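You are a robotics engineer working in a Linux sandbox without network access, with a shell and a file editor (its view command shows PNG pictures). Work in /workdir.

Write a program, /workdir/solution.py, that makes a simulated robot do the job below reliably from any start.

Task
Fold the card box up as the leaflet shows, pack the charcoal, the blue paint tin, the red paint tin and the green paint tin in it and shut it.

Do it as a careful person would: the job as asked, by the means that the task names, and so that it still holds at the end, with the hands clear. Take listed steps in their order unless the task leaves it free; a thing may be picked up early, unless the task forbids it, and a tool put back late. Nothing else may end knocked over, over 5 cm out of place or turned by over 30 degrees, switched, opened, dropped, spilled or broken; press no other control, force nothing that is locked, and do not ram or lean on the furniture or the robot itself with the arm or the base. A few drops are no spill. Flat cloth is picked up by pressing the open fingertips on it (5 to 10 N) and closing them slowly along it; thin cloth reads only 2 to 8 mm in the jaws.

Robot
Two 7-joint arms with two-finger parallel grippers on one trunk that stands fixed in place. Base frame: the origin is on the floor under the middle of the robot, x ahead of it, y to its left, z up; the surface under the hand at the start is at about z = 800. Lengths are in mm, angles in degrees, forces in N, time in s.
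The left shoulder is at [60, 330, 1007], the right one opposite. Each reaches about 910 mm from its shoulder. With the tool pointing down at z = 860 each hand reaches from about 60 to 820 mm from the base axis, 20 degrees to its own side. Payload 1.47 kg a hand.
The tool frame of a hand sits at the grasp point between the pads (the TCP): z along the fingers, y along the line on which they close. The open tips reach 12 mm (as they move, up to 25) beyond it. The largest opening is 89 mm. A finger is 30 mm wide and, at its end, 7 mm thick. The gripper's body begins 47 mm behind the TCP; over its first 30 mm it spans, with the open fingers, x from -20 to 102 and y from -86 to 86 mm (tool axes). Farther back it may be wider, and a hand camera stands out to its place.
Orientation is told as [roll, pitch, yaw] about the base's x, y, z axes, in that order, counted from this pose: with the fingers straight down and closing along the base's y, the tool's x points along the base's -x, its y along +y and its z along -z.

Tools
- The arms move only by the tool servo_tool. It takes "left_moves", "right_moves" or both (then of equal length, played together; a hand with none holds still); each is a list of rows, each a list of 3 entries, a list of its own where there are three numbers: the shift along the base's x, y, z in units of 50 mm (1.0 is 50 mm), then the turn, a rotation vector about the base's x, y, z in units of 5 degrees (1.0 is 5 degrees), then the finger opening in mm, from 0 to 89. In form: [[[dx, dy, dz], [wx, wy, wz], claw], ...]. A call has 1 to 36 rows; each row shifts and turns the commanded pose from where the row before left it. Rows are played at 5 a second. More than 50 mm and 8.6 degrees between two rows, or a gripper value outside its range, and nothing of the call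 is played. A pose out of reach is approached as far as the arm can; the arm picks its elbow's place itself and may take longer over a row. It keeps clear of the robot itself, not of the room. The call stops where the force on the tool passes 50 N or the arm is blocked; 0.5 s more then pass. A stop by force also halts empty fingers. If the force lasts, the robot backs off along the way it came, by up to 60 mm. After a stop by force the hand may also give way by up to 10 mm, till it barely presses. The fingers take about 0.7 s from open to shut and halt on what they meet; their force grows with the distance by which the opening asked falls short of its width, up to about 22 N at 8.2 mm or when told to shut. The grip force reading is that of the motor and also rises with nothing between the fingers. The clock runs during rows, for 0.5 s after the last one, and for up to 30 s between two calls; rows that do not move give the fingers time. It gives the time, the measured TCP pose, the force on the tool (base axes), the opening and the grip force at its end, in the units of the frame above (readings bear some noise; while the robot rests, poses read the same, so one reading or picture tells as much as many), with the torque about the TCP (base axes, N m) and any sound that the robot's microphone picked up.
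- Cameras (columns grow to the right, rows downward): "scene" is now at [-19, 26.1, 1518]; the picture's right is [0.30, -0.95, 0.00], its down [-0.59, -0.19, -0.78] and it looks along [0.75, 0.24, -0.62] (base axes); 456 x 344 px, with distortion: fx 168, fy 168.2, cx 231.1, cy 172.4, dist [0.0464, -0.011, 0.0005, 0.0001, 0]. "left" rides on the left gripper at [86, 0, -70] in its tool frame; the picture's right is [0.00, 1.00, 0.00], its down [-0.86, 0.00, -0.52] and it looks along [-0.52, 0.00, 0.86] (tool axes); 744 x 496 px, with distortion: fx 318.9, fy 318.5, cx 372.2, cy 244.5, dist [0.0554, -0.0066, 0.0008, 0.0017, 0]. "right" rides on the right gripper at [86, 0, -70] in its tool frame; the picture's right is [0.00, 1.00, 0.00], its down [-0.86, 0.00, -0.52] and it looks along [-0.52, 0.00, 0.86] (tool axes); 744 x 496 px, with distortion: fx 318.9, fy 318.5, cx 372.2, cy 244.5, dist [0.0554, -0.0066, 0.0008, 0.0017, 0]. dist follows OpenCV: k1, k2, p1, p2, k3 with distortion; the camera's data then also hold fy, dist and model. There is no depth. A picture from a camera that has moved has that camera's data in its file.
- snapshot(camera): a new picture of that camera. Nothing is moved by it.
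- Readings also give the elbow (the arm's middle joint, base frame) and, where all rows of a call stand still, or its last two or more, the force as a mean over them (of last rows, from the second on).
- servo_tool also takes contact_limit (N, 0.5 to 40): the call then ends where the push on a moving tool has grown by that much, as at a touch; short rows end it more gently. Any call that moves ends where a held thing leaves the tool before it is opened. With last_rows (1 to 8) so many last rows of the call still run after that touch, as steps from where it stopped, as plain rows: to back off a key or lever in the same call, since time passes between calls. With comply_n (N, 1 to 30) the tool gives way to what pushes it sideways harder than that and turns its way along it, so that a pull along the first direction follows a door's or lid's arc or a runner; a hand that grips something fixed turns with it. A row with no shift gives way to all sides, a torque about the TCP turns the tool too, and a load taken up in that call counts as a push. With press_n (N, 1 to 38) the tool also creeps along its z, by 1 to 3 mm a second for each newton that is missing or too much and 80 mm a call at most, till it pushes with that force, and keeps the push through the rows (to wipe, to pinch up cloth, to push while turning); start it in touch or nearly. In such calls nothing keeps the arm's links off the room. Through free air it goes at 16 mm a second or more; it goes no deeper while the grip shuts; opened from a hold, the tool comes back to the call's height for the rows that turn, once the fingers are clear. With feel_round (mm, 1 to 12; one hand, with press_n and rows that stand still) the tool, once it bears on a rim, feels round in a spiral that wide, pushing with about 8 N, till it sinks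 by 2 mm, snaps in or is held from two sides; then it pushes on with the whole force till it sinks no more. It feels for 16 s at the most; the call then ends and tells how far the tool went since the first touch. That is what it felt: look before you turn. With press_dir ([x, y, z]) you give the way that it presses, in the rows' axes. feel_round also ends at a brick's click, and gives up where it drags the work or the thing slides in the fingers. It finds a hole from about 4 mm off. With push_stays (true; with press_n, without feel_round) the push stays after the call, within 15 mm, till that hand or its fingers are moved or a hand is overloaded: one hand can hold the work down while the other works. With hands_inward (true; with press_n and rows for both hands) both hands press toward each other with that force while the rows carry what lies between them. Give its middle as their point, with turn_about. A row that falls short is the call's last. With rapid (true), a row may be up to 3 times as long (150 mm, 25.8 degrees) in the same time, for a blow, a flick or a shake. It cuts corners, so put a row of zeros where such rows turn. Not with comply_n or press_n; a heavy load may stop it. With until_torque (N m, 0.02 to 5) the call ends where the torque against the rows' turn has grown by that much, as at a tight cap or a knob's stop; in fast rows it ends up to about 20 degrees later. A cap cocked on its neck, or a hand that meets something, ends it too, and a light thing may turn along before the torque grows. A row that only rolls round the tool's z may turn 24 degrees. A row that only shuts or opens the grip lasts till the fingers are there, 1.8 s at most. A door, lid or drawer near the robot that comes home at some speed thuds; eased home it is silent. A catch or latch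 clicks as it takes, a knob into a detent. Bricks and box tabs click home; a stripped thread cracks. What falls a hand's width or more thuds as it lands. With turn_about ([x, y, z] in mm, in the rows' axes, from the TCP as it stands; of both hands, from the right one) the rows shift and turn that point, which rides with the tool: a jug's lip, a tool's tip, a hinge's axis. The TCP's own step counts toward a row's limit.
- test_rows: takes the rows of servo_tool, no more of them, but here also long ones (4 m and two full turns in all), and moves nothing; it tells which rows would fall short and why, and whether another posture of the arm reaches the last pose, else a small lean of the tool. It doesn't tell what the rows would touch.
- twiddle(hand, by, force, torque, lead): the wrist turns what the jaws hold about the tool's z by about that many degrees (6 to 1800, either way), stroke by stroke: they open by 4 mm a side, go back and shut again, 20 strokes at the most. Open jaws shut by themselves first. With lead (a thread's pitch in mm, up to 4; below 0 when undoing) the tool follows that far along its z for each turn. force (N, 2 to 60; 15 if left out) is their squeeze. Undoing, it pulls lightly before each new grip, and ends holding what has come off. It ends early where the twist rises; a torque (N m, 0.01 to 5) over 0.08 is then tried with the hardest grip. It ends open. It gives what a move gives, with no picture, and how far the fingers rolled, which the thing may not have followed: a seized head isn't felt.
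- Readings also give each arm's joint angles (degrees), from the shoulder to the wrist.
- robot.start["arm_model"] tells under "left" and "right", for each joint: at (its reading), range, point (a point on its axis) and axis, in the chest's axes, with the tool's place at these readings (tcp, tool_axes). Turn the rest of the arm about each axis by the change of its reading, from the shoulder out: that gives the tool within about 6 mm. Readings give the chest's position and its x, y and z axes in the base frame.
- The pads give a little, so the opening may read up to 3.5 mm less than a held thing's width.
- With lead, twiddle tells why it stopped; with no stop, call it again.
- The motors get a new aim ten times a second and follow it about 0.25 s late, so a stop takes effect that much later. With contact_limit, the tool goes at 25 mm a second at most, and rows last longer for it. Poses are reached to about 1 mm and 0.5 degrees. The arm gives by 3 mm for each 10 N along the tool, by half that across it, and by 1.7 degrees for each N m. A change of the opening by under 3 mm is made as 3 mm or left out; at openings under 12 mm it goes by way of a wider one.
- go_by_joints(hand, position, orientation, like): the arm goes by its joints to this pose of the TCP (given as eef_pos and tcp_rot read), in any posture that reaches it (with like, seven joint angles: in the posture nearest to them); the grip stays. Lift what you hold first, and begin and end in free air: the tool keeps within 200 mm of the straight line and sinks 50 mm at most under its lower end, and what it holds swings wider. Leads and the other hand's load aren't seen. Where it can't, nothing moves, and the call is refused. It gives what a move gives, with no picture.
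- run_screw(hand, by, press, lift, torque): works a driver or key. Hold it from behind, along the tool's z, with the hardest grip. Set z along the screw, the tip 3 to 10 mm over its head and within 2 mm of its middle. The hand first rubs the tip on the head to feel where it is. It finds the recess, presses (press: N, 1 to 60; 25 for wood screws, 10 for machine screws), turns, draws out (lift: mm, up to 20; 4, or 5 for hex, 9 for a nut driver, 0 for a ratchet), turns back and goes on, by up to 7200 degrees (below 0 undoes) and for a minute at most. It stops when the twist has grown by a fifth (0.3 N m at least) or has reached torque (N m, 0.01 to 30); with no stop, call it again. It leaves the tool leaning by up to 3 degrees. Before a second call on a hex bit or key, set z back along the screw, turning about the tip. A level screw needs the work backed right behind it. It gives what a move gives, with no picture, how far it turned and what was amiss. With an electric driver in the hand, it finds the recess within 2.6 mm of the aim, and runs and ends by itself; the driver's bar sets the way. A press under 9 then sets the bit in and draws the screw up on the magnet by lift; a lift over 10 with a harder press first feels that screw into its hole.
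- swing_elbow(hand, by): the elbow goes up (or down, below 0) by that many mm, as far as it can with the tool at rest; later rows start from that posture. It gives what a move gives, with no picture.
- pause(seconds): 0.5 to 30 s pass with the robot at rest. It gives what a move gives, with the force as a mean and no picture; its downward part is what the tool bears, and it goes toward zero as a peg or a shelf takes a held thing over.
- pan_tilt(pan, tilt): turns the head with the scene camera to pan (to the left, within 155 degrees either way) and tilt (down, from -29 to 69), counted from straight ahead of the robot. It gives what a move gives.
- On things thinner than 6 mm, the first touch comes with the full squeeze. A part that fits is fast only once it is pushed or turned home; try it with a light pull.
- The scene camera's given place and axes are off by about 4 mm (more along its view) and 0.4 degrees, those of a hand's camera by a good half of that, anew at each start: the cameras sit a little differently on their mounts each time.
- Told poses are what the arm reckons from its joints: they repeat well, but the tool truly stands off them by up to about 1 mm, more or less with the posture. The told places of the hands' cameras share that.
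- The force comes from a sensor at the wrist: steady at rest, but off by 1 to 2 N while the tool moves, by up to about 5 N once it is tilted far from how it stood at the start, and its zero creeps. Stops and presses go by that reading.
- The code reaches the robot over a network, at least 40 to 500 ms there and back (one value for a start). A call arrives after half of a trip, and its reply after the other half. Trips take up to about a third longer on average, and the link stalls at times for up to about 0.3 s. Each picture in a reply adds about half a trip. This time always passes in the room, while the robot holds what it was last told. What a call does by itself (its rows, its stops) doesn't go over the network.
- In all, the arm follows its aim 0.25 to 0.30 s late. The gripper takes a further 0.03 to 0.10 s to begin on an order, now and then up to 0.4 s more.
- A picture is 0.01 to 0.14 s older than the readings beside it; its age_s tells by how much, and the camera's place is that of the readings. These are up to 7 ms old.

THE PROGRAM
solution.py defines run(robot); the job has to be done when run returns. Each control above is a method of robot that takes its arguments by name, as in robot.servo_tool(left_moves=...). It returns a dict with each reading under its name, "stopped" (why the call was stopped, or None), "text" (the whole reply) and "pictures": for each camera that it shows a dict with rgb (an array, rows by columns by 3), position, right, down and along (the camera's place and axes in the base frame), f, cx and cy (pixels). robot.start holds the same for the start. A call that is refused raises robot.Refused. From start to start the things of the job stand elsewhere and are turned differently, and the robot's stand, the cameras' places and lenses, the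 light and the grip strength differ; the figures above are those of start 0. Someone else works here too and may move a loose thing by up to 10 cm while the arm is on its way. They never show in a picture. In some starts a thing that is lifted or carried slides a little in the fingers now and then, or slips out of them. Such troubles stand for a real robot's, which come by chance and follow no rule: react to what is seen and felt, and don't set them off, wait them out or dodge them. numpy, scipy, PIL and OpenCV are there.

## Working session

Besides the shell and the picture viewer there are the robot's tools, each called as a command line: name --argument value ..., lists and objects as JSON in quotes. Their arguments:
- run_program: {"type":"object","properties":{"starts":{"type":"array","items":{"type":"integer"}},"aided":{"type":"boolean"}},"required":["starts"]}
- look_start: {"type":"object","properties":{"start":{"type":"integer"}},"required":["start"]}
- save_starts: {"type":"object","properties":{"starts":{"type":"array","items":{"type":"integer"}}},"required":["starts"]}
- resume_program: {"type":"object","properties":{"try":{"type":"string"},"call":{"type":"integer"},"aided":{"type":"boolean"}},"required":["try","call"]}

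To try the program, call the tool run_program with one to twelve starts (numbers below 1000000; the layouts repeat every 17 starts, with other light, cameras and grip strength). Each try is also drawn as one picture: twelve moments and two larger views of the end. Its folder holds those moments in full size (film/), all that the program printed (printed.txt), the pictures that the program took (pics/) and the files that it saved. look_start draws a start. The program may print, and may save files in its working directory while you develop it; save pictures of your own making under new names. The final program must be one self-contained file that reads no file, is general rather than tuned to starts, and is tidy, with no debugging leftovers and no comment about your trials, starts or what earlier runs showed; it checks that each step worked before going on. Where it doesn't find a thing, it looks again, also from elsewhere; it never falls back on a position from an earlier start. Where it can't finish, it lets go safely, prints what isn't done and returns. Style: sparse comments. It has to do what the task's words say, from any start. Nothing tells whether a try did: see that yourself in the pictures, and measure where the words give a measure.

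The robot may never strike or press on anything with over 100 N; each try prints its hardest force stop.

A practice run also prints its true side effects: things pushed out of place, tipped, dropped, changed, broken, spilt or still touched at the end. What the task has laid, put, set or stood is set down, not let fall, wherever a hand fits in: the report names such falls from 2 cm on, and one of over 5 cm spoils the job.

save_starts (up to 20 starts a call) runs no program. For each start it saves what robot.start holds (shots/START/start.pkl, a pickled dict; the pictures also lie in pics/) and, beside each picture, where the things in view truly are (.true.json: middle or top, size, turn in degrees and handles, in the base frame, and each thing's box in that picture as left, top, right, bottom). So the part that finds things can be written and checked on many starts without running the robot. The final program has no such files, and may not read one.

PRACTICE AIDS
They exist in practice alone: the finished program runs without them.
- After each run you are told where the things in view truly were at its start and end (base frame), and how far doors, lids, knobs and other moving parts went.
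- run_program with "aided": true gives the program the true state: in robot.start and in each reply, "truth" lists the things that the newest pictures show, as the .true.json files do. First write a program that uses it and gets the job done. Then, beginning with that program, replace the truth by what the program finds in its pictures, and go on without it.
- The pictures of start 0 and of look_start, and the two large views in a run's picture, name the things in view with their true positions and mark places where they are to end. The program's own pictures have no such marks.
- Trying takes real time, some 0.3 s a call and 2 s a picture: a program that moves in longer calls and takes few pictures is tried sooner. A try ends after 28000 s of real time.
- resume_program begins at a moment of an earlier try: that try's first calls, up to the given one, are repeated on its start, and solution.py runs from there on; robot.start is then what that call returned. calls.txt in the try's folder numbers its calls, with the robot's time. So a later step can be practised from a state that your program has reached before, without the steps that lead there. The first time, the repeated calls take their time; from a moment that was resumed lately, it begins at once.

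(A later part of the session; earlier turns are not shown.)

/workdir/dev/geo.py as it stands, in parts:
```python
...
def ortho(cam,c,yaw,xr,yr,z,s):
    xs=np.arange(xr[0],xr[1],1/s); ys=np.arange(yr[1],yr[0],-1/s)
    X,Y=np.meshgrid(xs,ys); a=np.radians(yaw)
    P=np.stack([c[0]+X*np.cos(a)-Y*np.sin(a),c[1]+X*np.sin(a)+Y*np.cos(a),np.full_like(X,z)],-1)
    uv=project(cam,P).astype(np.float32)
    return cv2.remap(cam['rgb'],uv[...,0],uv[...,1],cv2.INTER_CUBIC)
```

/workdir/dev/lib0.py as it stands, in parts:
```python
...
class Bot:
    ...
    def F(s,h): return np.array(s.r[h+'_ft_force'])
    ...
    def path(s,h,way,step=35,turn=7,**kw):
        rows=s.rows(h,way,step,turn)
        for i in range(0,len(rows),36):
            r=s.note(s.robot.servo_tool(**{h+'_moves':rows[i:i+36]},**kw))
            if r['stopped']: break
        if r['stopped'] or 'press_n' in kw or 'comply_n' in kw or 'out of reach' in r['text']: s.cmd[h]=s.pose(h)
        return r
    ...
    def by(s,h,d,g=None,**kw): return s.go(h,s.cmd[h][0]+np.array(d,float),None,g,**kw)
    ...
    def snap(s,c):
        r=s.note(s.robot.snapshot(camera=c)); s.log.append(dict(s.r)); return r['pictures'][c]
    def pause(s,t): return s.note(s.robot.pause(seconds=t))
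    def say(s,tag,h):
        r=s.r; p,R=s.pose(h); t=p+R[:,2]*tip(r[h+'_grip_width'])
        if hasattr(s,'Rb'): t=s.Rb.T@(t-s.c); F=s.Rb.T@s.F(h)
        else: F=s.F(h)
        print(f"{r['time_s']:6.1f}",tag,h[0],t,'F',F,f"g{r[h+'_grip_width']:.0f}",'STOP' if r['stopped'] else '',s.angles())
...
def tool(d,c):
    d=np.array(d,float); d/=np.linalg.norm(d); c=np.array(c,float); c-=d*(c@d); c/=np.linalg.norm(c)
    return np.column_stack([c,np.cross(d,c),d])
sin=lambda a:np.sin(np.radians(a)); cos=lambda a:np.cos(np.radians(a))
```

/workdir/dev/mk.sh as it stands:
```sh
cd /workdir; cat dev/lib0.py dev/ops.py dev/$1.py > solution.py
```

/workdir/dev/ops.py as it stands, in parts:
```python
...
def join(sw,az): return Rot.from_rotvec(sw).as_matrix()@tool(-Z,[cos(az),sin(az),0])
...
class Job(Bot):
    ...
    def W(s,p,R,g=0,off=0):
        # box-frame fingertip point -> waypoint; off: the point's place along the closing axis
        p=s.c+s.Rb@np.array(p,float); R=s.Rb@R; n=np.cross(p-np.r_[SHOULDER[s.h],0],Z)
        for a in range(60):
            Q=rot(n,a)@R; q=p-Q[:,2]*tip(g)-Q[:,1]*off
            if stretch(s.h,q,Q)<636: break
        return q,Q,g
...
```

View /workdir/runs/046_start5/film.png

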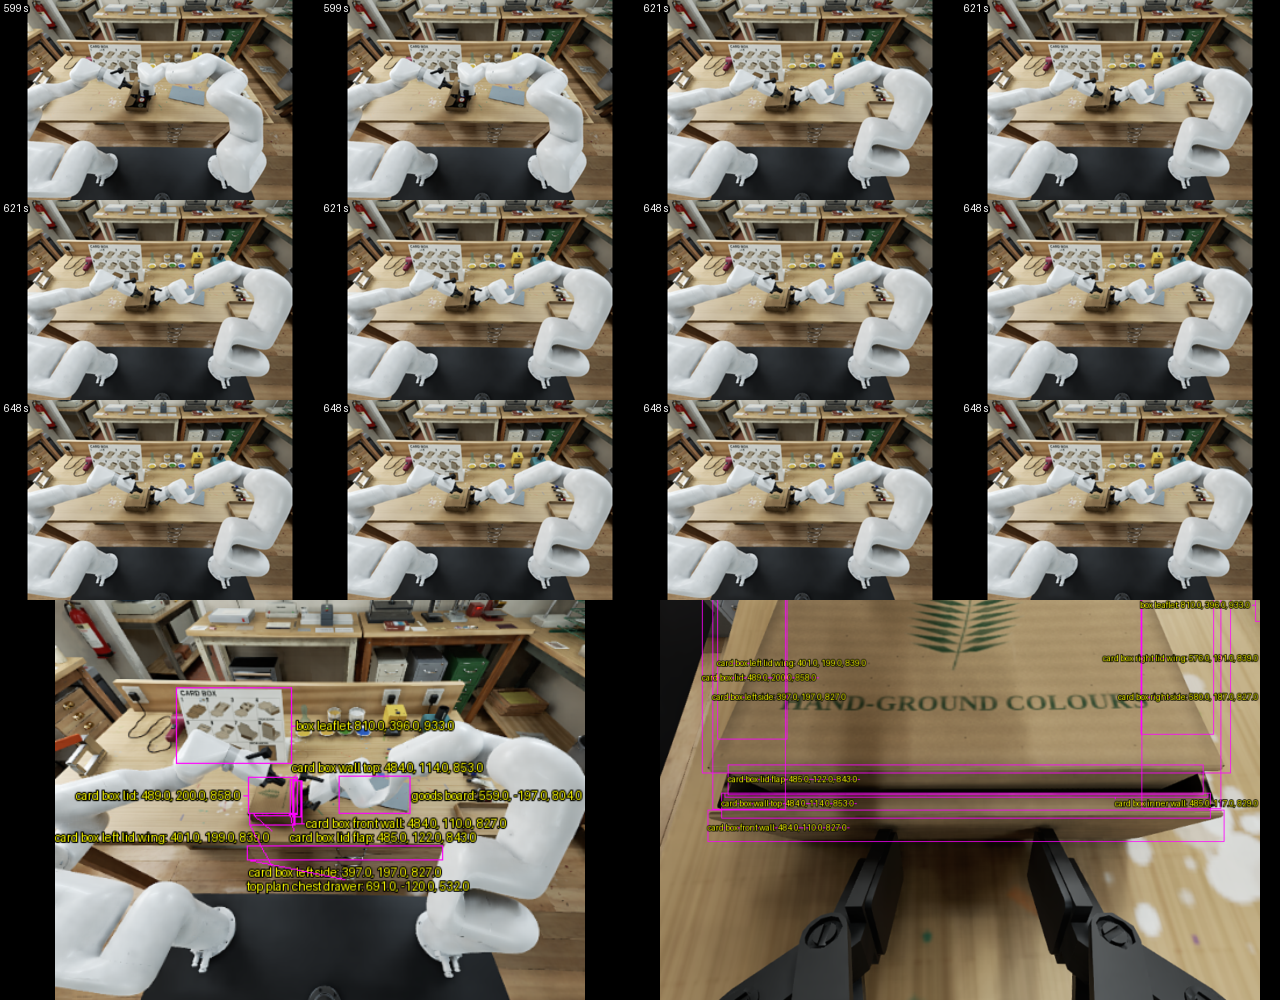

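```bash
cd /workdir; tail -1 runs/046_start5/calls.txt; cat > dev/e6.py <<'EOF'
def run(robot):
    s=Job(robot); h=s.h='left'; T=55
    s.angles=lambda:' '.join(f"{n[9:]}={t['now']:.1f}" for n,t in s.now.items() if n in('card box lid','card box back wall','card box lid flap','card box left lid wing'))
    RL=tool([0,-sin(T),-cos(T)],-Y)
    def P(a,b,r=120,x=0,out=0):
        al=a+b; u=lambda t:np.array([0,cos(t),sin(t)]); n=u(al+90)
        return s.W(np.array([x,81.5,1.5])+51*u(a)+r*u(al)-n*(1.5+out+15*abs(sin(al+T))),RL,0)
    for b in (85,90,92,94,96,98,100,102): 
        s.path(h,[P(90,b,135)],step=10); s.say(f'lid{b}',h)
        if np.linalg.norm(s.F(h))>12: break
    s.snap('left'); s.pause(8); s.say('held',h)
    s.by(h,Z*30,step=3); s.say('off',h); s.pause(20); s.say('off',h); s.snap('left'); s.snap('scene')
EOF
sh dev/mk.sh e6
```

```text
300 647.9 s snapshot
```

resume_program --try "runs/046_start5" --call 300 --aided true

```text
start 5: the program crashed; ended at 648 s after 0 calls; force stops 0; side effects: paint parcel front is still touched; picture: runs/047_start5/film.png
truly, at the start (base frame, mm): card box middle [488.0, 195.0, 801.0], turned -1.0 degrees; charcoal middle [533.0, -293.0, 819.0], turned -12.0 degrees; card box inside top [488.0, 197.0, 803.0], turned -1.0 degrees; blue paint tin middle [551.0, -91.0, 819.0], turned -25.0 degrees; red paint tin middle [602.0, -169.0, 819.0], turned -10.0 degrees; green paint tin middle [519.0, -211.0, 819.0], turned 5.0 degrees; card box left side middle [371.0, 198.0, 801.0], turned to 0.0 degrees (shut 90.0, open 0.0); card box left front ear middle [368.0, 90.0, 801.0], turned to -0.0 degrees (shut 90.0, open 0.0); goods board middle [559.0, -197.0, 804.0], turned -15.0 degrees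; card box front wall middle [485.0, 88.0, 801.0], turned to -0.0 degrees (shut 90.0, open 0.0); card box wall top middle [485.0, 59.0, 801.0], turned to -0.0 degrees (shut 90.0, open 0.0); card box left back ear middle [374.0, 305.0, 801.0], turned to 0.0 degrees (shut 90.0, open 0.0); card box inner wall middle [484.0, 31.0, 801.0], turned to -0.0 degrees (shut 90.0, open 0.0); card box back wall middle [491.0, 302.0, 801.0], turned to -0.0 degrees (shut 90.0, open 0.0); card box right side middle [605.0, 192.0, 801.0], turned to 0.0 degrees (shut 90.0, open 0.0); card box right front ear middle [602.0, 85.0, 801.0], turned to -0.0 degrees (shut 90.0, open 0.0)
truly, at the end (base frame, mm): card box front wall middle [484.0, 110.0, 827.0], turned to 89.5 degrees (shut 90.0, open 0.0); card box wall top middle [484.0, 114.0, 853.0], turned to 80.6 degrees (shut 90.0, open 0.0); card box inner wall middle [485.0, 117.0, 829.0], turned to 98.5 degrees (shut 90.0, open 0.0); card box lid flap middle [485.0, 122.0, 843.0], turned to 90.1 degrees (shut 90.0, open 0.0); card box lid middle [489.0, 200.0, 858.0], turned to 88.6 degrees (shut 90.0, open 0.0); card box right lid wing middle [576.0, 191.0, 839.0], turned to 88.2 degrees (shut 90.0, open 0.0); card box left lid wing middle [401.0, 199.0, 839.0], turned to 88.2 degrees (shut 90.0, open 0.0); card box right side middle [580.0, 187.0, 827.0], turned to 90.0 degrees (shut 90.0, open 0.0); card box left side middle [397.0, 197.0, 827.0], turned to 90.5 degrees (shut 90.0, open 0.0); goods board middle [559.0, -197.0, 804.0], turned -15.0 degrees; box leaflet middle [810.0, 396.0, 933.0], turned -89.0 degrees; top plan chest drawer middle [691.0, -120.0, 532.0], slid to 0.0 (shut 0.0, open 613.0)
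truly, parts that move: card box left side turns from 90 (shut) to 0 (open) degrees: 0 at the start, 0 to 90.5 on the way, 90.5 at the end; card box left front ear turns from 90 (shut) to 0 (open) degrees: -0 at the start, -0 to -0 on the way, -0 at the end; card box front wall turns from 90 (shut) to 0 (open) degrees: -0 at the start, -0 to 89.5 on the way, 89.5 at the end; card box wall top turns from 90 (shut) to 0 (open) degrees: -0 at the start, -0 to 80.6 on the way, 80.6 at the end; card box left back ear turns from 90 (shut) to 0 (open) degrees: 0 at the start, 0 to 0 on the way, 0 at the end; card box inner wall turns from 90 (shut) to 0 (open) degrees: -0 at the start, -0 to 98.5 on the way, 98.5 at the end; card box back wall turns from 90 (shut) to 0 (open) degrees: -0 at the start, -0 to -0 on the way, -0 at the end; card box right side turns from 90 (shut) to 0 (open) degrees: 0 at the start, 0 to 90 on the way, 90 at the end
box not in truth
Traceback (most recent call last):
  File "solution.py", line 197, in run
    s=Job(robot); h=s.h='left'; T=55
  File "solution.py", line 84, in __init__
    s.locate()
    ~~~~~~~~^^
  File "solution.py", line 87, in locate
    s.B,_=boxframe(s)
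          ~~~~~~~~^^^
  File "solution.py", line 61, in boxframe
    t=b.th['card box']; c=np.array([*t['centre'][:2],800.]); Rb=rot(Z,t['yaw']); b.c=c; b.Rb=Rb
      ~~~~^^^^^^^^^^^^
KeyError: 'card box'
```

```bash
cd /workdir; sed -i "s/^    s=Job(robot); h=s.h='left'; T=55/    robot.start['truth'].append(dict(name='card box',centre=[488.3,192,801],yaw=-3,tilt=0)); s=Job(robot); h=s.h='left'; T=55/" dev/e6.py; sh dev/mk.sh e6
```

```text
(no output)
```

resume_program --try "runs/046_start5" --call 300 --aided true

```text
start 5: the program ran to its end; ended at 686 s after 11 calls; force stops 0; side effects: paint parcel front is still touched; picture: runs/048_start5/film.png
truly, at the start (base frame, mm): card box middle [488.0, 195.0, 801.0], turned -1.0 degrees; charcoal middle [533.0, -293.0, 819.0], turned -12.0 degrees; card box inside top [488.0, 197.0, 803.0], turned -1.0 degrees; blue paint tin middle [551.0, -91.0, 819.0], turned -25.0 degrees; red paint tin middle [602.0, -169.0, 819.0], turned -10.0 degrees; green paint tin middle [519.0, -211.0, 819.0], turned 5.0 degrees; card box left side middle [371.0, 198.0, 801.0], turned to 0.0 degrees (shut 90.0, open 0.0); card box left front ear middle [368.0, 90.0, 801.0], turned to -0.0 degrees (shut 90.0, open 0.0); goods board middle [559.0, -197.0, 804.0], turned -15.0 degrees; card box front wall middle [485.0, 88.0, 801.0], turned to -0.0 degrees (shut 90.0, open 0.0); card box wall top middle [485.0, 59.0, 801.0], turned to -0.0 degrees (shut 90.0, open 0.0); card box left back ear middle [374.0, 305.0, 801.0], turned to 0.0 degrees (shut 90.0, open 0.0); card box inner wall middle [484.0, 31.0, 801.0], turned to -0.0 degrees (shut 90.0, open 0.0); card box back wall middle [491.0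, 302.0, 801.0], turned to -0.0 degrees (shut 90.0, open 0.0); card box right side middle [605.0, 192.0, 801.0], turned to 0.0 degrees (shut 90.0, open 0.0); card box right front ear middle [602.0, 85.0, 801.0], turned to -0.0 degrees (shut 90.0, open 0.0)
truly, at the end (base frame, mm): card box inside top [489.0, 194.0, 803.0], turned -3.0 degrees; card box front wall middle [484.0, 110.0, 827.0], turned to 89.5 degrees (shut 90.0, open 0.0); card box wall top middle [485.0, 114.0, 853.0], turned to 80.6 degrees (shut 90.0, open 0.0); card box inner wall middle [485.0, 117.0, 829.0], turned to 98.5 degrees (shut 90.0, open 0.0); card box lid flap middle [485.0, 122.0, 829.0], turned to 86.6 degrees (shut 90.0, open 0.0); card box lid middle [489.0, 199.0, 852.0], turned to 93.2 degrees (shut 90.0, open 0.0); card box right lid wing middle [576.0, 192.0, 832.0], turned to 88.2 degrees (shut 90.0, open 0.0); card box left lid wing middle [401.0, 200.0, 832.0], turned to 88.1 degrees (shut 90.0, open 0.0); card box right side middle [580.0, 187.0, 827.0], turned to 90.0 degrees (shut 90.0, open 0.0); card box left side middle [397.0, 197.0, 827.0], turned to 90.4 degrees (shut 90.0, open 0.0); goods board middle [559.0, -197.0, 804.0], turned -15.0 degrees; box leaflet middle [810.0, 396.0, 933.0], turned -89.0 degrees; top plan chest drawer middle [691.0, -120.0, 532.0], slid to 0.0 (shut 0.0, open 613.0)
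truly, parts that move: card box left side turns from 90 (shut) to 0 (open) degrees: 0 at the start, 0 to 90.5 on the way, 90.4 at the end; card box left front ear turns from 90 (shut) to 0 (open) degrees: -0 at the start, -0 to -0 on the way, -0 at the end; card box front wall turns from 90 (shut) to 0 (open) degrees: -0 at the start, -0 to 89.5 on the way, 89.5 at the end; card box wall top turns from 90 (shut) to 0 (open) degrees: -0 at the start, -0 to 80.6 on the way, 80.6 at the end; card box left back ear turns from 90 (shut) to 0 (open) degrees: 0 at the start, 0 to 0 on the way, 0 at the end; card box inner wall turns from 90 (shut) to 0 (open) degrees: -0 at the start, -0 to 98.5 on the way, 98.5 at the end; card box back wall turns from 90 (shut) to 0 (open) degrees: -0 at the start, -0 to -0 on the way, -0 at the end; card box right side turns from 90 (shut) to 0 (open) degrees: 0 at the start, 0 to 90 on the way, 90 at the end
 649.6 lid85 l [  0.2 -51.7  76.8] F [-1.2  0.3 -0.9] g0  lid flap=90.1 lid=88.6 left lid wing=88.2
 650.8 lid90 l [  0.7 -53.6  66. ] F [-0.8  0.3 -0.4] g0  lid flap=87.6 lid=92.3 left lid wing=88.2
 651.7 lid92 l [  0.7 -53.6  61.9] F [-1.4  0.1 -0.3] g0  lid flap=85.8 lid=94.1 left lid wing=88.2
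 652.6 lid94 l [  1.  -54.6  61.5] F [-2.5  0.9  6.9] g0  lid flap=87.2 lid=93.0 left lid wing=88.2
 653.4 lid96 l [  1.  -55.   61.4] F [-4.5  1.6 15.4] g0  lid flap=87.7 lid=92.5 left lid wing=88.2
 662.3 held l [  1.1 -55.   61.4] F [-4.4  1.4 15.3] g0  lid flap=87.7 lid=92.5 left lid wing=88.2
 665.0 off l [  0.6 -54.3  82.8] F [-1.  -0.1 -0.9] g0  lid flap=86.4 lid=93.4 left lid wing=88.2
 685.7 off l [  0.6 -54.4  82.6] F [-1.3  0.1 -0.9] g0  lid flap=86.6 lid=93.2 left lid wing=88.1
```

```bash
cd /workdir
cat > dev/lay.py <<'EOF'
import json,numpy as np,cv2,glob
tiles=[]
def rect(c,sz,yaw):
    a=np.radians(yaw); R=np.array([[np.cos(a),-np.sin(a)],[np.sin(a),np.cos(a)]])
    return np.array(c[:2])+np.array([[-1,-1],[1,-1],[1,1],[-1,1]])*np.array(sz[:2])/2@R.T
for s in range(17):
    th={}
    for f in glob.glob(f'shots/{s}/pics/*.true.json'):
        for t in json.load(open(f))['things']: th[(t['name'],tuple(t.get('centre',t.get('top',[0]))))]=t
    im=np.full((250,400,3),255,np.uint8); k=0.25
    px=lambda P:np.round(np.c_[(850-P[:,1])*k,(1100-P[:,0])*k]).astype(np.int32)
    for y in(330,-330): cv2.circle(im,tuple(px(np.array([[60,y]]))[0].tolist()),int(700*k),(200,200,200))
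    for t in th.values():
        if 'size' not in t or 'centre' not in t: continue
        if t['name']=='card box':
            a=np.radians(t['yaw']); R=np.array([[np.cos(a),-np.sin(a)],[np.sin(a),np.cos(a)]])
            P=np.array([[-91,-187],[91,-187],[91,-136],[142,-136],[142,136],[91,136],[128,170],[128,286],[80,286],[70,327],[-70,327],[-80,286],[-128,286],[-128,170],[-91,136],[-142,136],[-142,-136],[-91,-136]])@R.T+t['centre'][:2]
            cv2.fillPoly(im,[px(P)],(90,150,200)); cv2.polylines(im,[px(rect(t['centre'],t['size'],t['yaw']))],True,(0,0,0))
        else:
            P=px(rect(t['centre'],t['size'],t.get('yaw',0))); cv2.polylines(im,[P],True,(200,0,0) if any(w in t['name'] for w in('tin','charc','board')) else (0,0,200))
            if not any(w in t['name'] for w in('tin','charc','board','tube')): cv2.putText(im,t['name'][-8:],tuple(P.mean(0).astype(int).tolist()),0,0.3,(0,100,0))
    cv2.putText(im,str(s),(5,20),0,0.7,(0,0,0),2); cv2.rectangle(im,(0,0),(399,249),(0,0,0)); tiles.append(im)
tiles+=[tiles[0]*0]*3
cv2.imwrite('dev/b.png',np.vstack([np.hstack(tiles[i:i+4]) for i in range(0,20,4)]))
EOF
python3 -c "
import json;print(json.load(open('shots/5/pics/000_scene.true.json')).keys())"; python3 dev/lay.py
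```

```text
dict_keys(['time_s', 'things'])
```

View /workdir/dev/b.png

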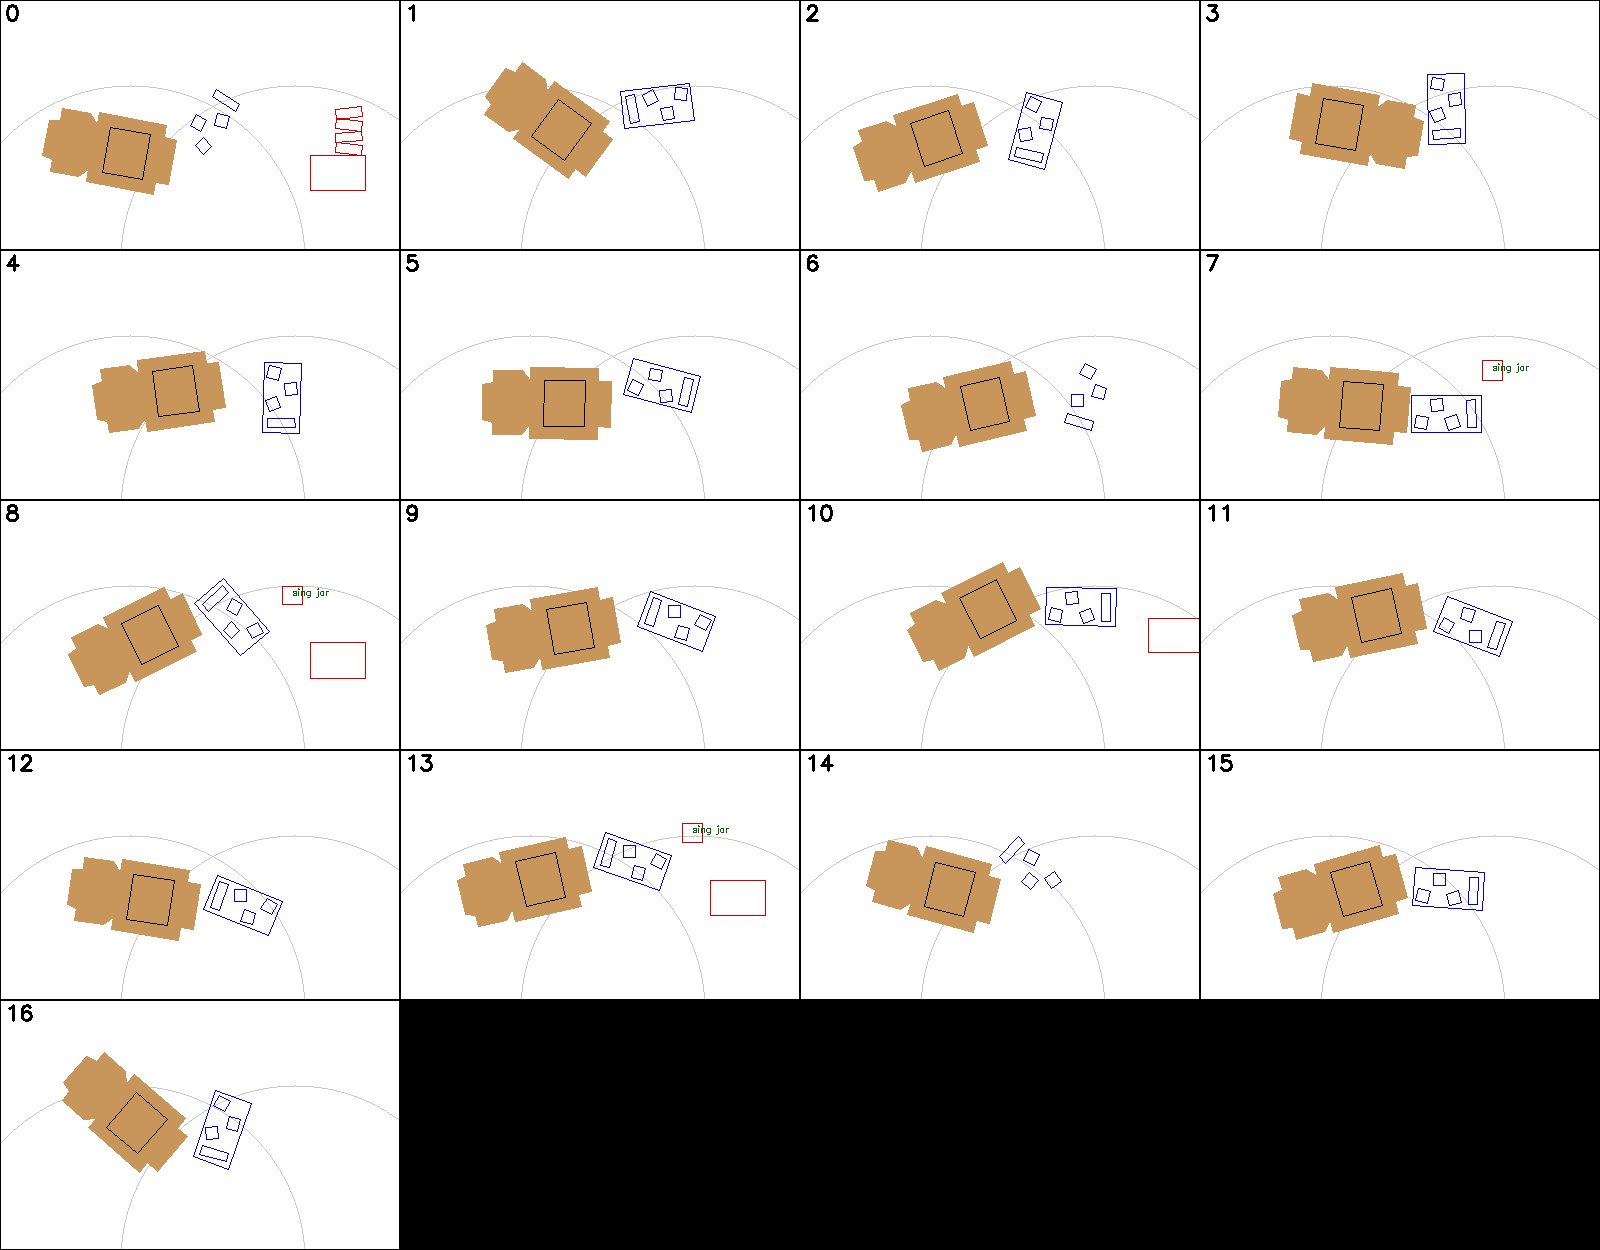

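```bash
cd /workdir; cat > dev/lay2.py <<'EOF'
import pickle,json,numpy as np,cv2,sys
sys.path.insert(0,'dev'); from geo import *
tiles=[]
for s in range(17):
    st=pickle.load(open(f'shots/{s}/start.pkl','rb'))
    cam=st['pictures']['scene']
    im=ortho(cam,(0,0),-90,(-850,450),(250,1050),800,0.36)[...,::-1].copy()
    cv2.putText(im,str(s),(5,20),0,0.7,(0,0,255),2); tiles.append(im)
tiles+=[tiles[0]*0]*3
cv2.imwrite('dev/b.png',np.vstack([np.hstack(tiles[i:i+4]) for i in range(0,20,4)]))
EOF
python3 dev/lay2.py
```

```text
(no output)
```

View /workdir/dev/b.png

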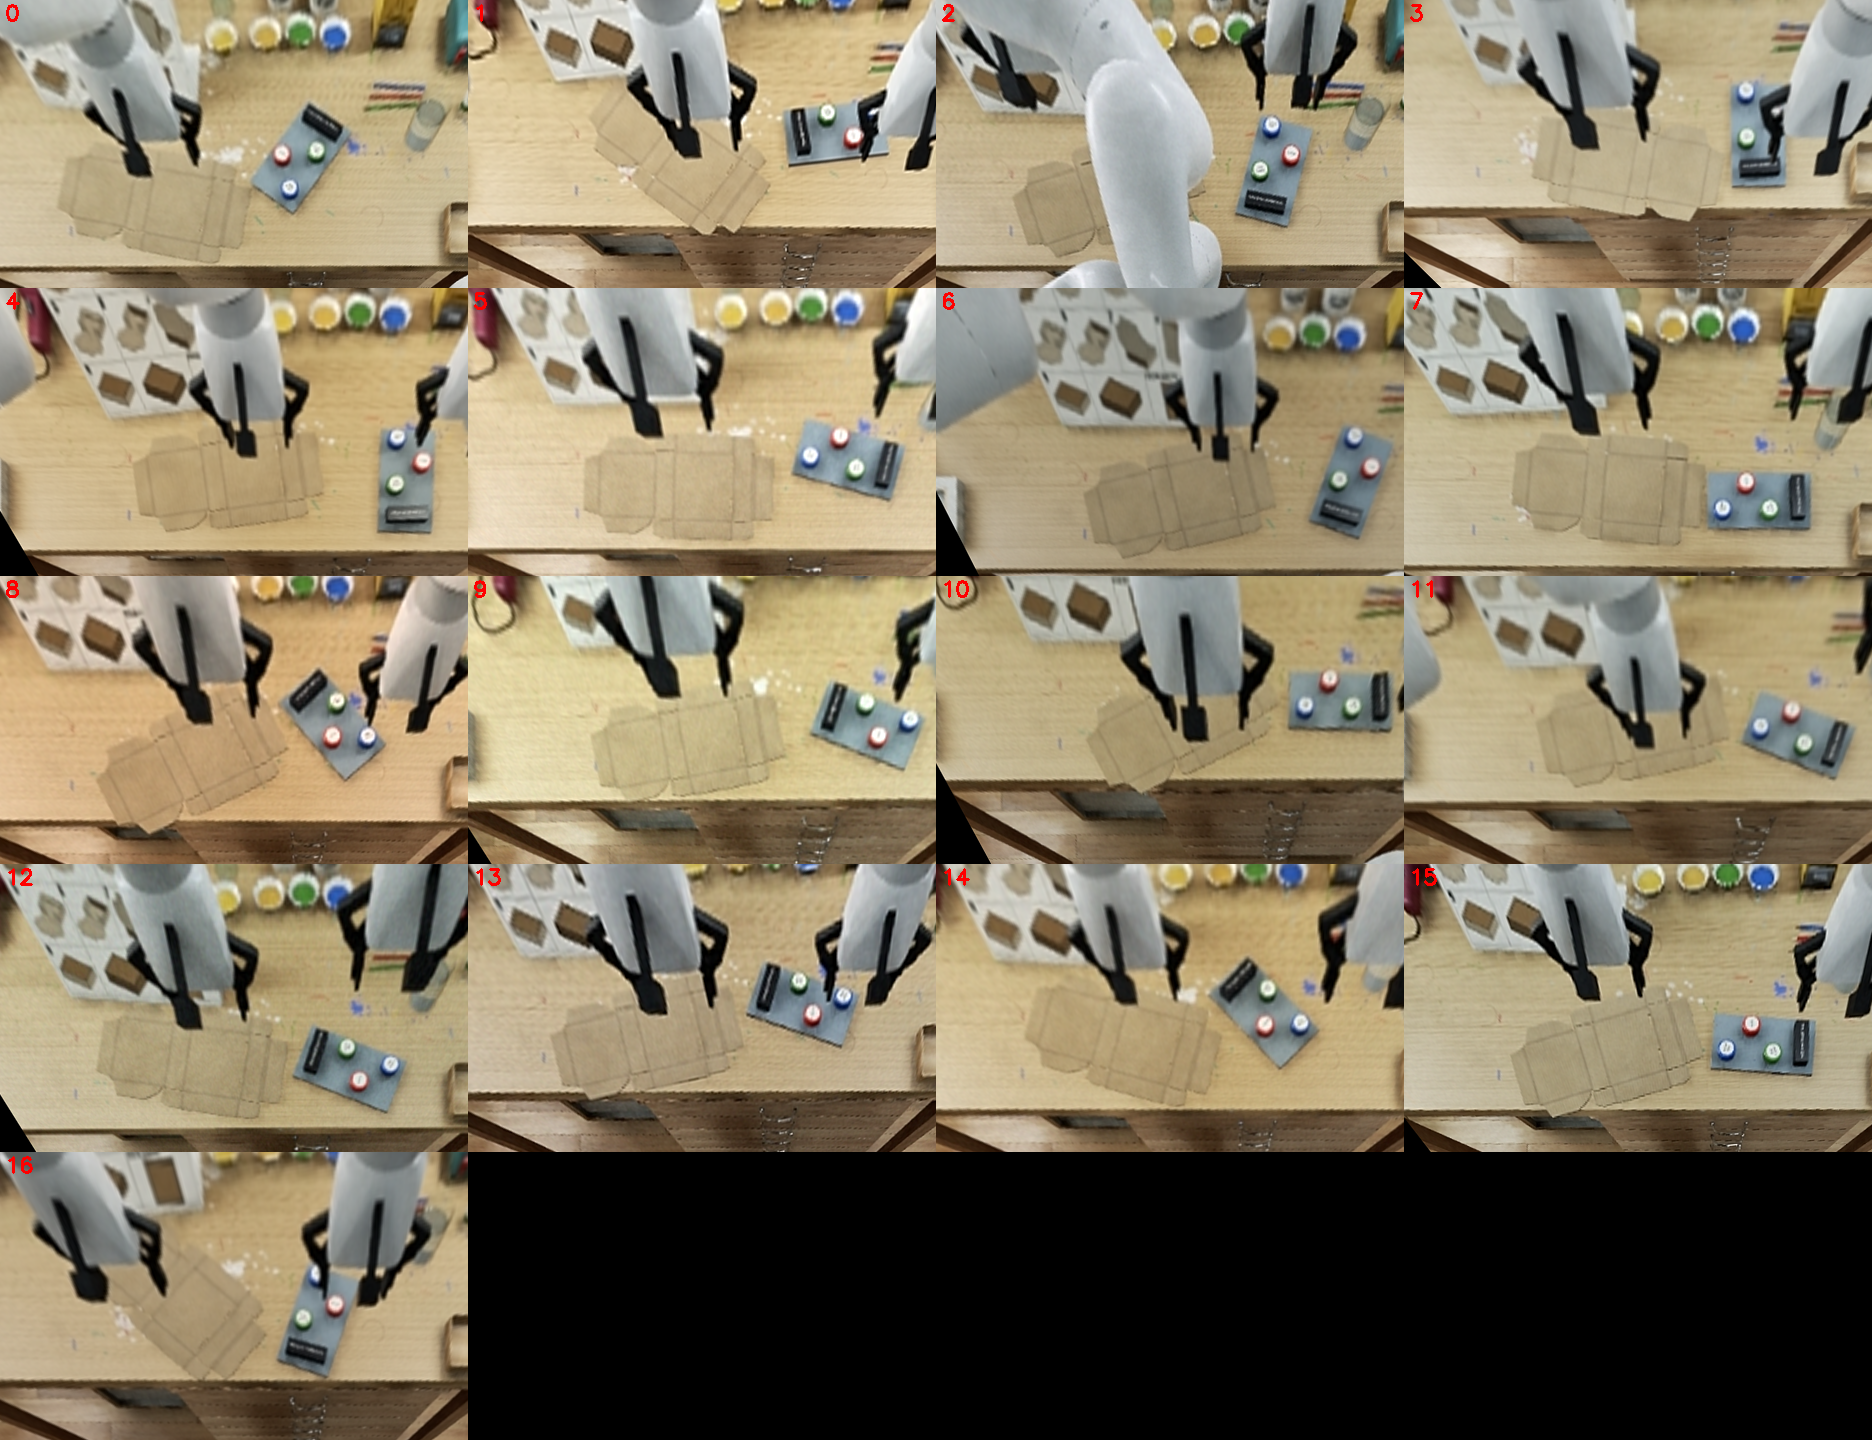

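```bash
cd /workdir; python3 -c "
import cv2,numpy as np
ims=[cv2.imread(f'shots/{s}/pics/000_left.png') for s in (0,3,6,8,9,11)]
cv2.imwrite('dev/b.png',np.vstack([np.hstack(ims[i:i+2]) for i in (0,2,4)]))"
```

```text
(no output)
```

View /workdir/dev/b.png

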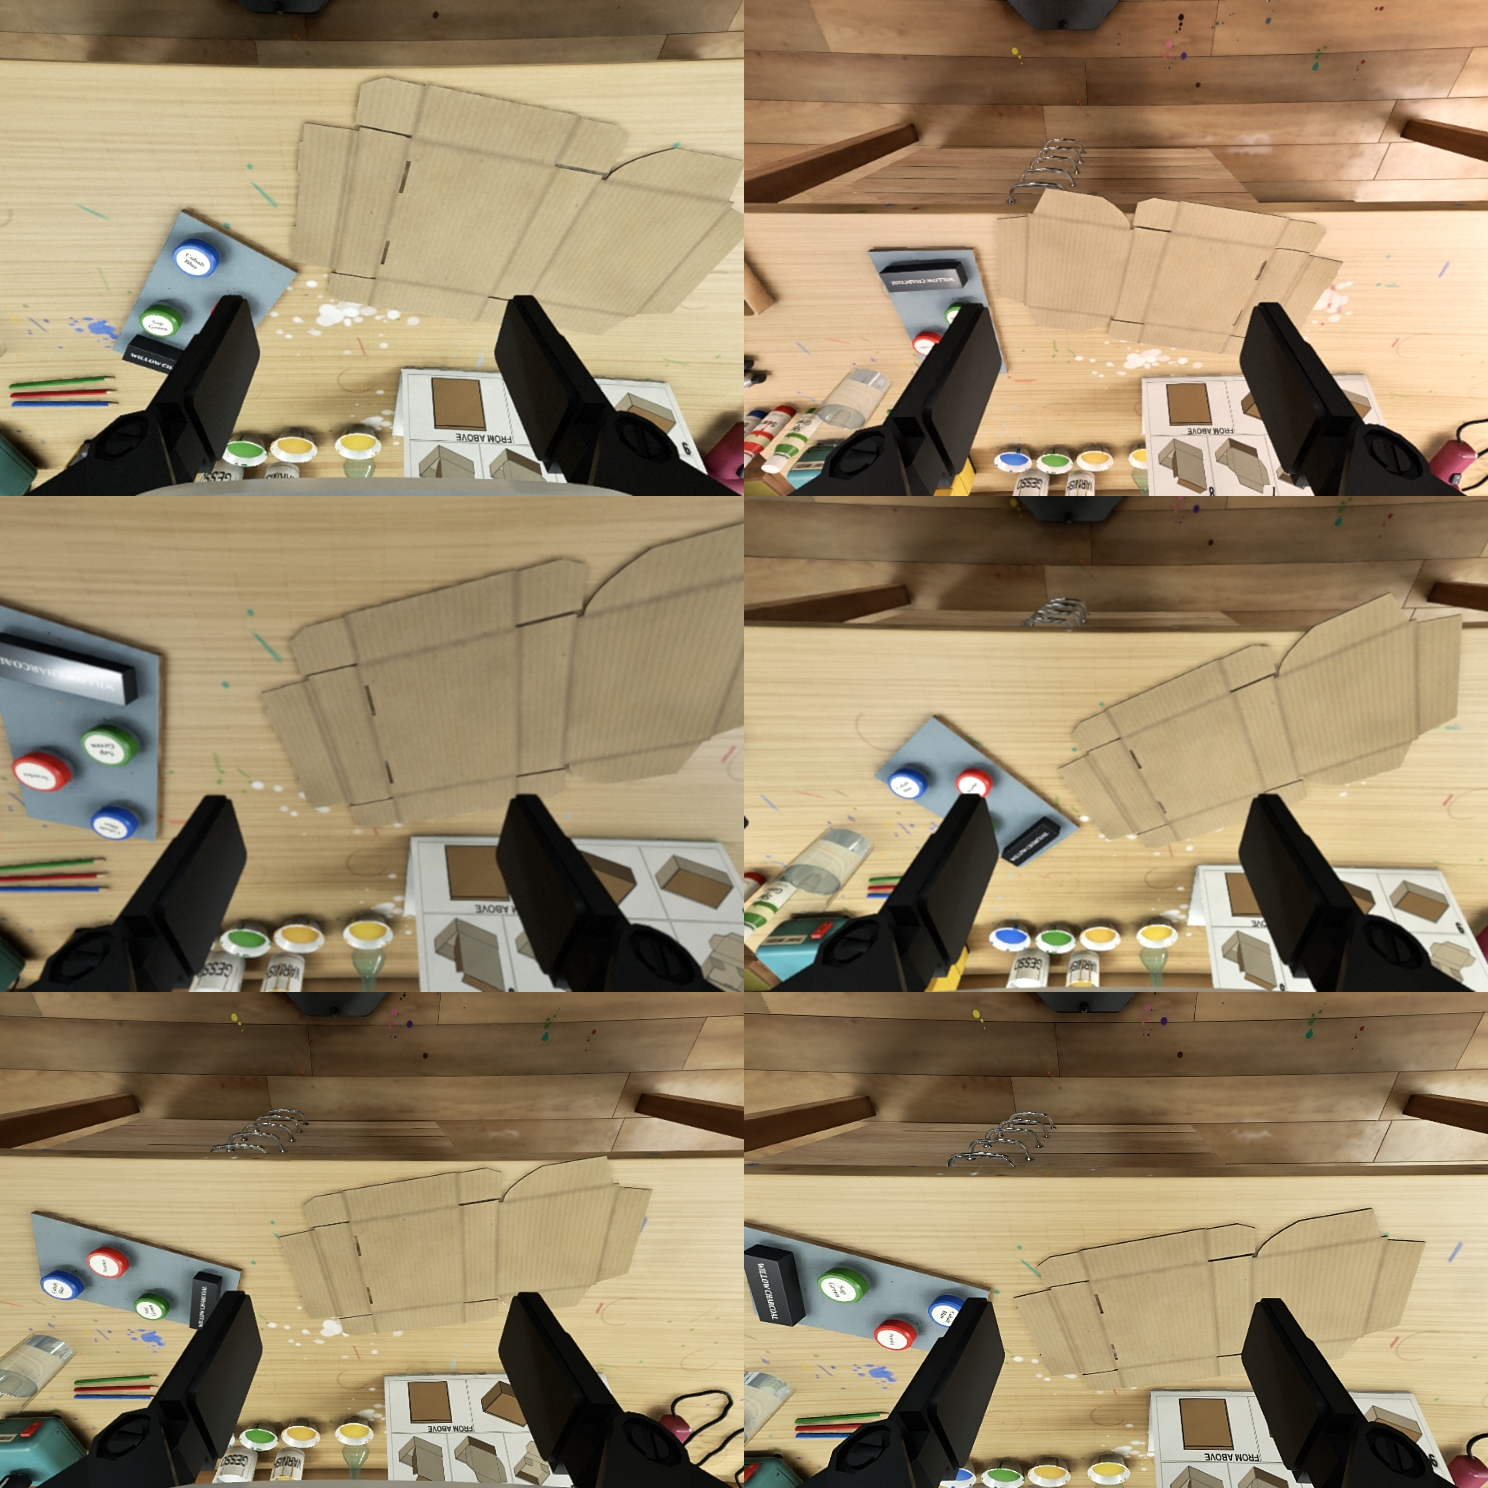

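```bash
cd /workdir; python3 -c "
import pickle,json,numpy as np
np.set_printoptions(precision=0,suppress=True,linewidth=220)
for s in range(17):
    st=pickle.load(open(f'shots/{s}/start.pkl','rb'))
    t=[t for t in json.load(open(f'shots/{s}/pics/000_left.true.json'))['things'] if t['name']=='card box']
    print(s,np.array(st['left_eef_pos']),np.array(st['left_joint angles']),np.array(st['right_eef_pos']),np.array(st['right_joint angles']),t[0]['foot_top_z'] if t else '',np.array(st['chest position']))
print(st.keys()); print(st['text'][:1500])
"; cat dev/kin.py; diff runs/032_start5/solution.py runs/033_start5/solution.py | head -70; sed -n '/^def run/,$p' runs/034_start5/solution.py
```

```text
0 [ 390.  248. 1071.] [  52.  -32.  -29.  125.  -15.   84. -151.] [ 414. -518. 1034.] [-75. -21.  41. 121.  14.  75. 140.] [800.0, 803.0] [   0.    0. 1007.]
1 [ 376.  111. 1100.] [  40.  -18.   -4.  113.   -1.   85. -144.] [ 408. -217. 1045.] [  78.  -35.  -46.  124.  -25.   83. -138.] [800.0, 803.0] [   0.    0. 1007.]
2 [ 458.  307. 1091.] [-102.  -66.   53.  107.   53.  114.  135.] [ 489.  -77. 1063.] [  27.    4.    4.   97.   -0.   80. -149.] [800.0, 803.0] [   0.    0. 1007.]
3 [ 360.  153. 1140.] [  62.  -26.  -22.  111.  -10.   93. -139.] [ 362. -150. 1100.] [  58.  -26.  -20.  118.   -9.   86. -140.] [800.0, 803.0] [  -0.   -0. 1007.]
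4 [ 384.   78. 1075.] [  47.  -13.   -8.  113.   -2.   80. -140.] [ 390. -250. 1070.] [  74.  -41.  -42.  124.  -26.   89. -139.] [800.0, 803.0] [  -0.    0. 1007.]
5 [ 361.  149. 1114.] [  66.  -27.  -26.  115.  -11.   89. -137.] [ 411. -213. 1088.] [  79.  -33.  -44.  117.  -22.   88. -140.] [800.0, 803.0] [   0.   -0. 1007.]
6 [ 391.   29. 1059.] [  43.   -6.   -0.  109.    0.   78. -138.] [ 350. -353. 1140.] [-59. -44.  31. 117.  21. 101. 149.] [800.0, 803.0] [   0.   -0. 1007.]
7 [ 364.  145. 1109.] [  55.  -25.  -18.  116.   -8.   88. -141.] [ 421. -191. 1069.] [  82.  -30.  -47.  118.  -21.   84. -139.] [800.0, 803.0] [  -0.    0. 1007.]
8 [ 368.  133. 1123.] [  54.  -22.  -16.  112.   -6.   89. -141.] [ 433. -164. 1042.] [  83.  -23.  -50.  118.  -18.   78. -140.] [800.0, 803.0] [  -0.   -0. 1007.]
9 [ 374.  114. 1141.] [  51.  -18.  -13.  106.   -4.   92. -142.] [ 392. -245. 1114.] [  77.  -39.  -41.  116.  -24.   95. -140.] [800.0, 803.0] [  -0.   -0. 1007.]
10 [ 317.   38. 1143.] [  44.  -15.    4.  104.    1.   91. -132.] [ 410. -328. 1074.] [-63. -40.  44. 122.  27.  89. 153.] [800.0, 803.0] [   0.    0. 1007.]
11 [ 382.   89. 1068.] [  38.  -15.   -1.  116.   -0.   79. -143.] [ 413. -270. 1139.] [  86.  -42.  -47.  108.  -30.  102. -139.] [800.0, 803.0] [   0.   -0. 1007.]
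12 [ 362.  149. 1101.] [  55.  -26.  -19.  118.   -8.   86. -141.] [ 372. -122. 1137.] [  56.  -19.  -17.  107.   -6.   91. -141.] [800.0, 803.0] [  -0.   -0. 1007.]
13 [ 361.  151. 1132.] [  62.  -26.  -23.  112.  -10.   92. -139.] [ 442. -140. 1060.] [  83.  -17.  -49.  113.  -13.   79. -142.] [800.0, 803.0] [   0.   -0. 1007.]
14 [ 432.  165. 1064.] [  82.  -23.  -48.  115.  -17.   81. -141.] [ 354. -168. 1142.] [  65.  -29.  -25.  112.  -12.   95. -138.] [800.0, 803.0] [   0.    0. 1007.]
15 [ 429.  174. 1078.] [  39.  -16.  -14.  114.   -4.   81. -154.] [ 415. -204. 1065.] [  80.  -32.  -46.  120.  -23.   84. -139.] [800.0, 803.0] [   0.   -0. 1007.]
16 [ 396.  288. 1096.] [  48.  -32.  -30.  120.  -15.   88. -157.] [ 384.  -76. 1104.] [  42.  -12.   -4.  108.   -1.   85. -141.] [800.0, 803.0] [  -0.   -0. 1007.]
dict_keys(['stopped', 'text', 'time_s', 'left_eef_pos', 'left_tcp_rot', 'left_ft_force', 'left_torque', 'left_grip_width', 'left_gripper_force', 'left_joint angles', 'left_elbow', 'right_eef_pos', 'right_tcp_rot', 'right_ft_force', 'right_torque', 'right_grip_width', 'right_gripper_force', 'right_joint angles', 'right_elbow', 'chest position', 'chest axes', 'head pan, tilt', 'pictures', 'arm_model'])
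time_s: 0.0
left_eef_pos: [395.9, 287.9, 1096.5]
left_tcp_rot: [0.2, 0.0, 0.0]
left_ft_force: [0.0, 0.0, 0.0]
left_torque: [0.0, 0.0, 0.0]
left_grip_width: 88.8
left_gripper_force: 0.0
left_joint angles: [48.4, -32.1, -29.5, 120.5, -15.3, 88.3, -156.7]
left_elbow: [1.9, 435.0, 1279.0]
right_eef_pos: [384.4, -76.4, 1104.3]
right_tcp_rot: [0.0, 0.0, 0.0]
right_ft_force: [0.0, 0.0, 0.0]
right_torque: [0.0, 0.0, 0.0]
right_grip_width: 88.8
right_gripper_force: 0.3
right_joint angles: [42.0, -12.5, -3.5, 107.6, -0.8, 84.9, -141.3]
right_elbow: [52.9, -340.8, 1304.1]
chest position: [-0.1, -0.2, 1007.1]
chest axes: [[1.0, 0.0, 0.0], [0.0, 1.0, 0.0], [0.0, 0.0, 1.0]]
head pan, tilt: [10.6, 48.9]
class Arm:
    def __init__(s,model,chest):
        s.at=np.array(model['at'],float); s.range=np.array(model['range'],float)
        s.point=np.array(model['point'],float)+chest; s.axis=np.array(model['axis'],float)
        s.axis/=np.linalg.norm(s.axis,axis=1)[:,None]
        s.tcp=np.array(model['tcp'],float)+chest; s.tool=np.array(model['tool_axes'],float).T
        u,_,v=np.linalg.svd(s.tool); s.tool=u@v
        s.K=np.array([np.cross(np.eye(3),a) for a in s.axis]); s.K2=s.K@s.K
    def fk(s,q):
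        a=np.radians(np.asarray(q)-s.at)
        Rs=np.eye(3)+np.sin(a)[:,None,None]*s.K+(1-np.cos(a))[:,None,None]*s.K2
        R=np.eye(3); t=np.zeros(3); pts=[]; axs=[]
        for i in range(7):
            pts.append(R@s.point[i]+t); axs.append(R@s.axis[i])
            t=t+R@(s.point[i]-Rs[i]@s.point[i]); R=R@Rs[i]
        return R@s.tcp+t,R@s.tool,np.array(pts),np.array(axs)
    def ik(s,p,R,q,iters=40,up=True):
        q=np.array(q,float); lo,hi=s.range.T
        for it in range(iters):
            p0,Rc,pts,axs=s.fk(q)
            e=np.r_[(p-p0)/300,Rot.from_matrix(R@Rc.T).as_rotvec()]
            J=np.vstack([np.cross(axs,p0-pts).T/300,axs.T])
            Ji=J.T@np.linalg.inv(J@J.T+1e-3*np.eye(6))
            dq=Ji@e
            if up and it<iters-6:
                gz=np.cross(axs,pts[3]-pts)[:,2]/300; gz[3:]=0
                gl=-np.sign(q-(lo+hi)/2)*np.clip(1-np.minimum(q-lo,hi-q)/30,0,1)
                dq+=(np.eye(7)-Ji@J)@(0.15*gz+0.3*gl)
            elif np.linalg.norm(e)<1e-3: break
            dq*=min(1,0.3/max(1e-9,np.abs(dq).max()))
            q=np.clip(q+np.degrees(dq),lo,hi)
        p0,Rc,pts,axs=s.fk(q)
        return q,np.linalg.norm(p-p0)+300*Rot.from_matrix(R@Rc.T).magnitude(),pts
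188,196c188,195
<     G=lambda yi,yo,z:s.W([0,(yi+yo)/2,z],R,yi-yo)
<     s.say('0',h)
<     for yi,yo,z in [(-42,-92,22),(-48,-88,13),(-54,-84,9),(-58,-83,8),(-62,-83,8),(-66,-83,9),(-70,-83,11),(-73,-83,12)]:
<         s.path(h,[G(yi,yo,z)],step=5); s.say(f'{yi} {s.r["right_gripper_force"]}',h)
<     s.path(h,[(None,None,0)]*4); s.say('pinch',h)
<     s.by(h,Z*3); s.say('lift',h)
<     s.by(h,-Z*6); s.say('down',h)
<     s.path(h,[(None,None,50)]*2); s.say('open',h)
<     s.by(h,Z*110); s.say('up',h)
---
>     s.path(h,[s.W([0,-74,100],R),s.W([0,-74,62],R)],step=15); s.say('0',h)
>     for z in (57,55,53,51,49,47):
>         r=s.path(h,[s.W([0,-74,z],R)]); s.say(f'{z}',h)
>     print(r['text'][:1500])
>     s.pause(8); s.say('held',h)
>     s.by(h,Z*70); s.say('up',h)
>     s.pause(8); s.say('later',h)
>     s.fly(h,s.W([-40,-20,120],tool([0,-0.5,-1],Y),89)); s.snap(h)
def run(robot):
    s=Job(robot); s.h=h='left'
    s.path(h,[(s.pose(h)[0]+Z*170,None,None)])
    s.h='right'; s.fly('right',s.W([0,-300,200],tool(-Z,X),89))
    s.h=h
    s.fly(h,(np.array([700,330,1000.]),tool([1,0,0.05],Z),89)); s.snap(h)
    s.fly(h,(np.array([740,330,900.]),tool([1,0,-0.05],Z),89)); s.snap(h)
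```

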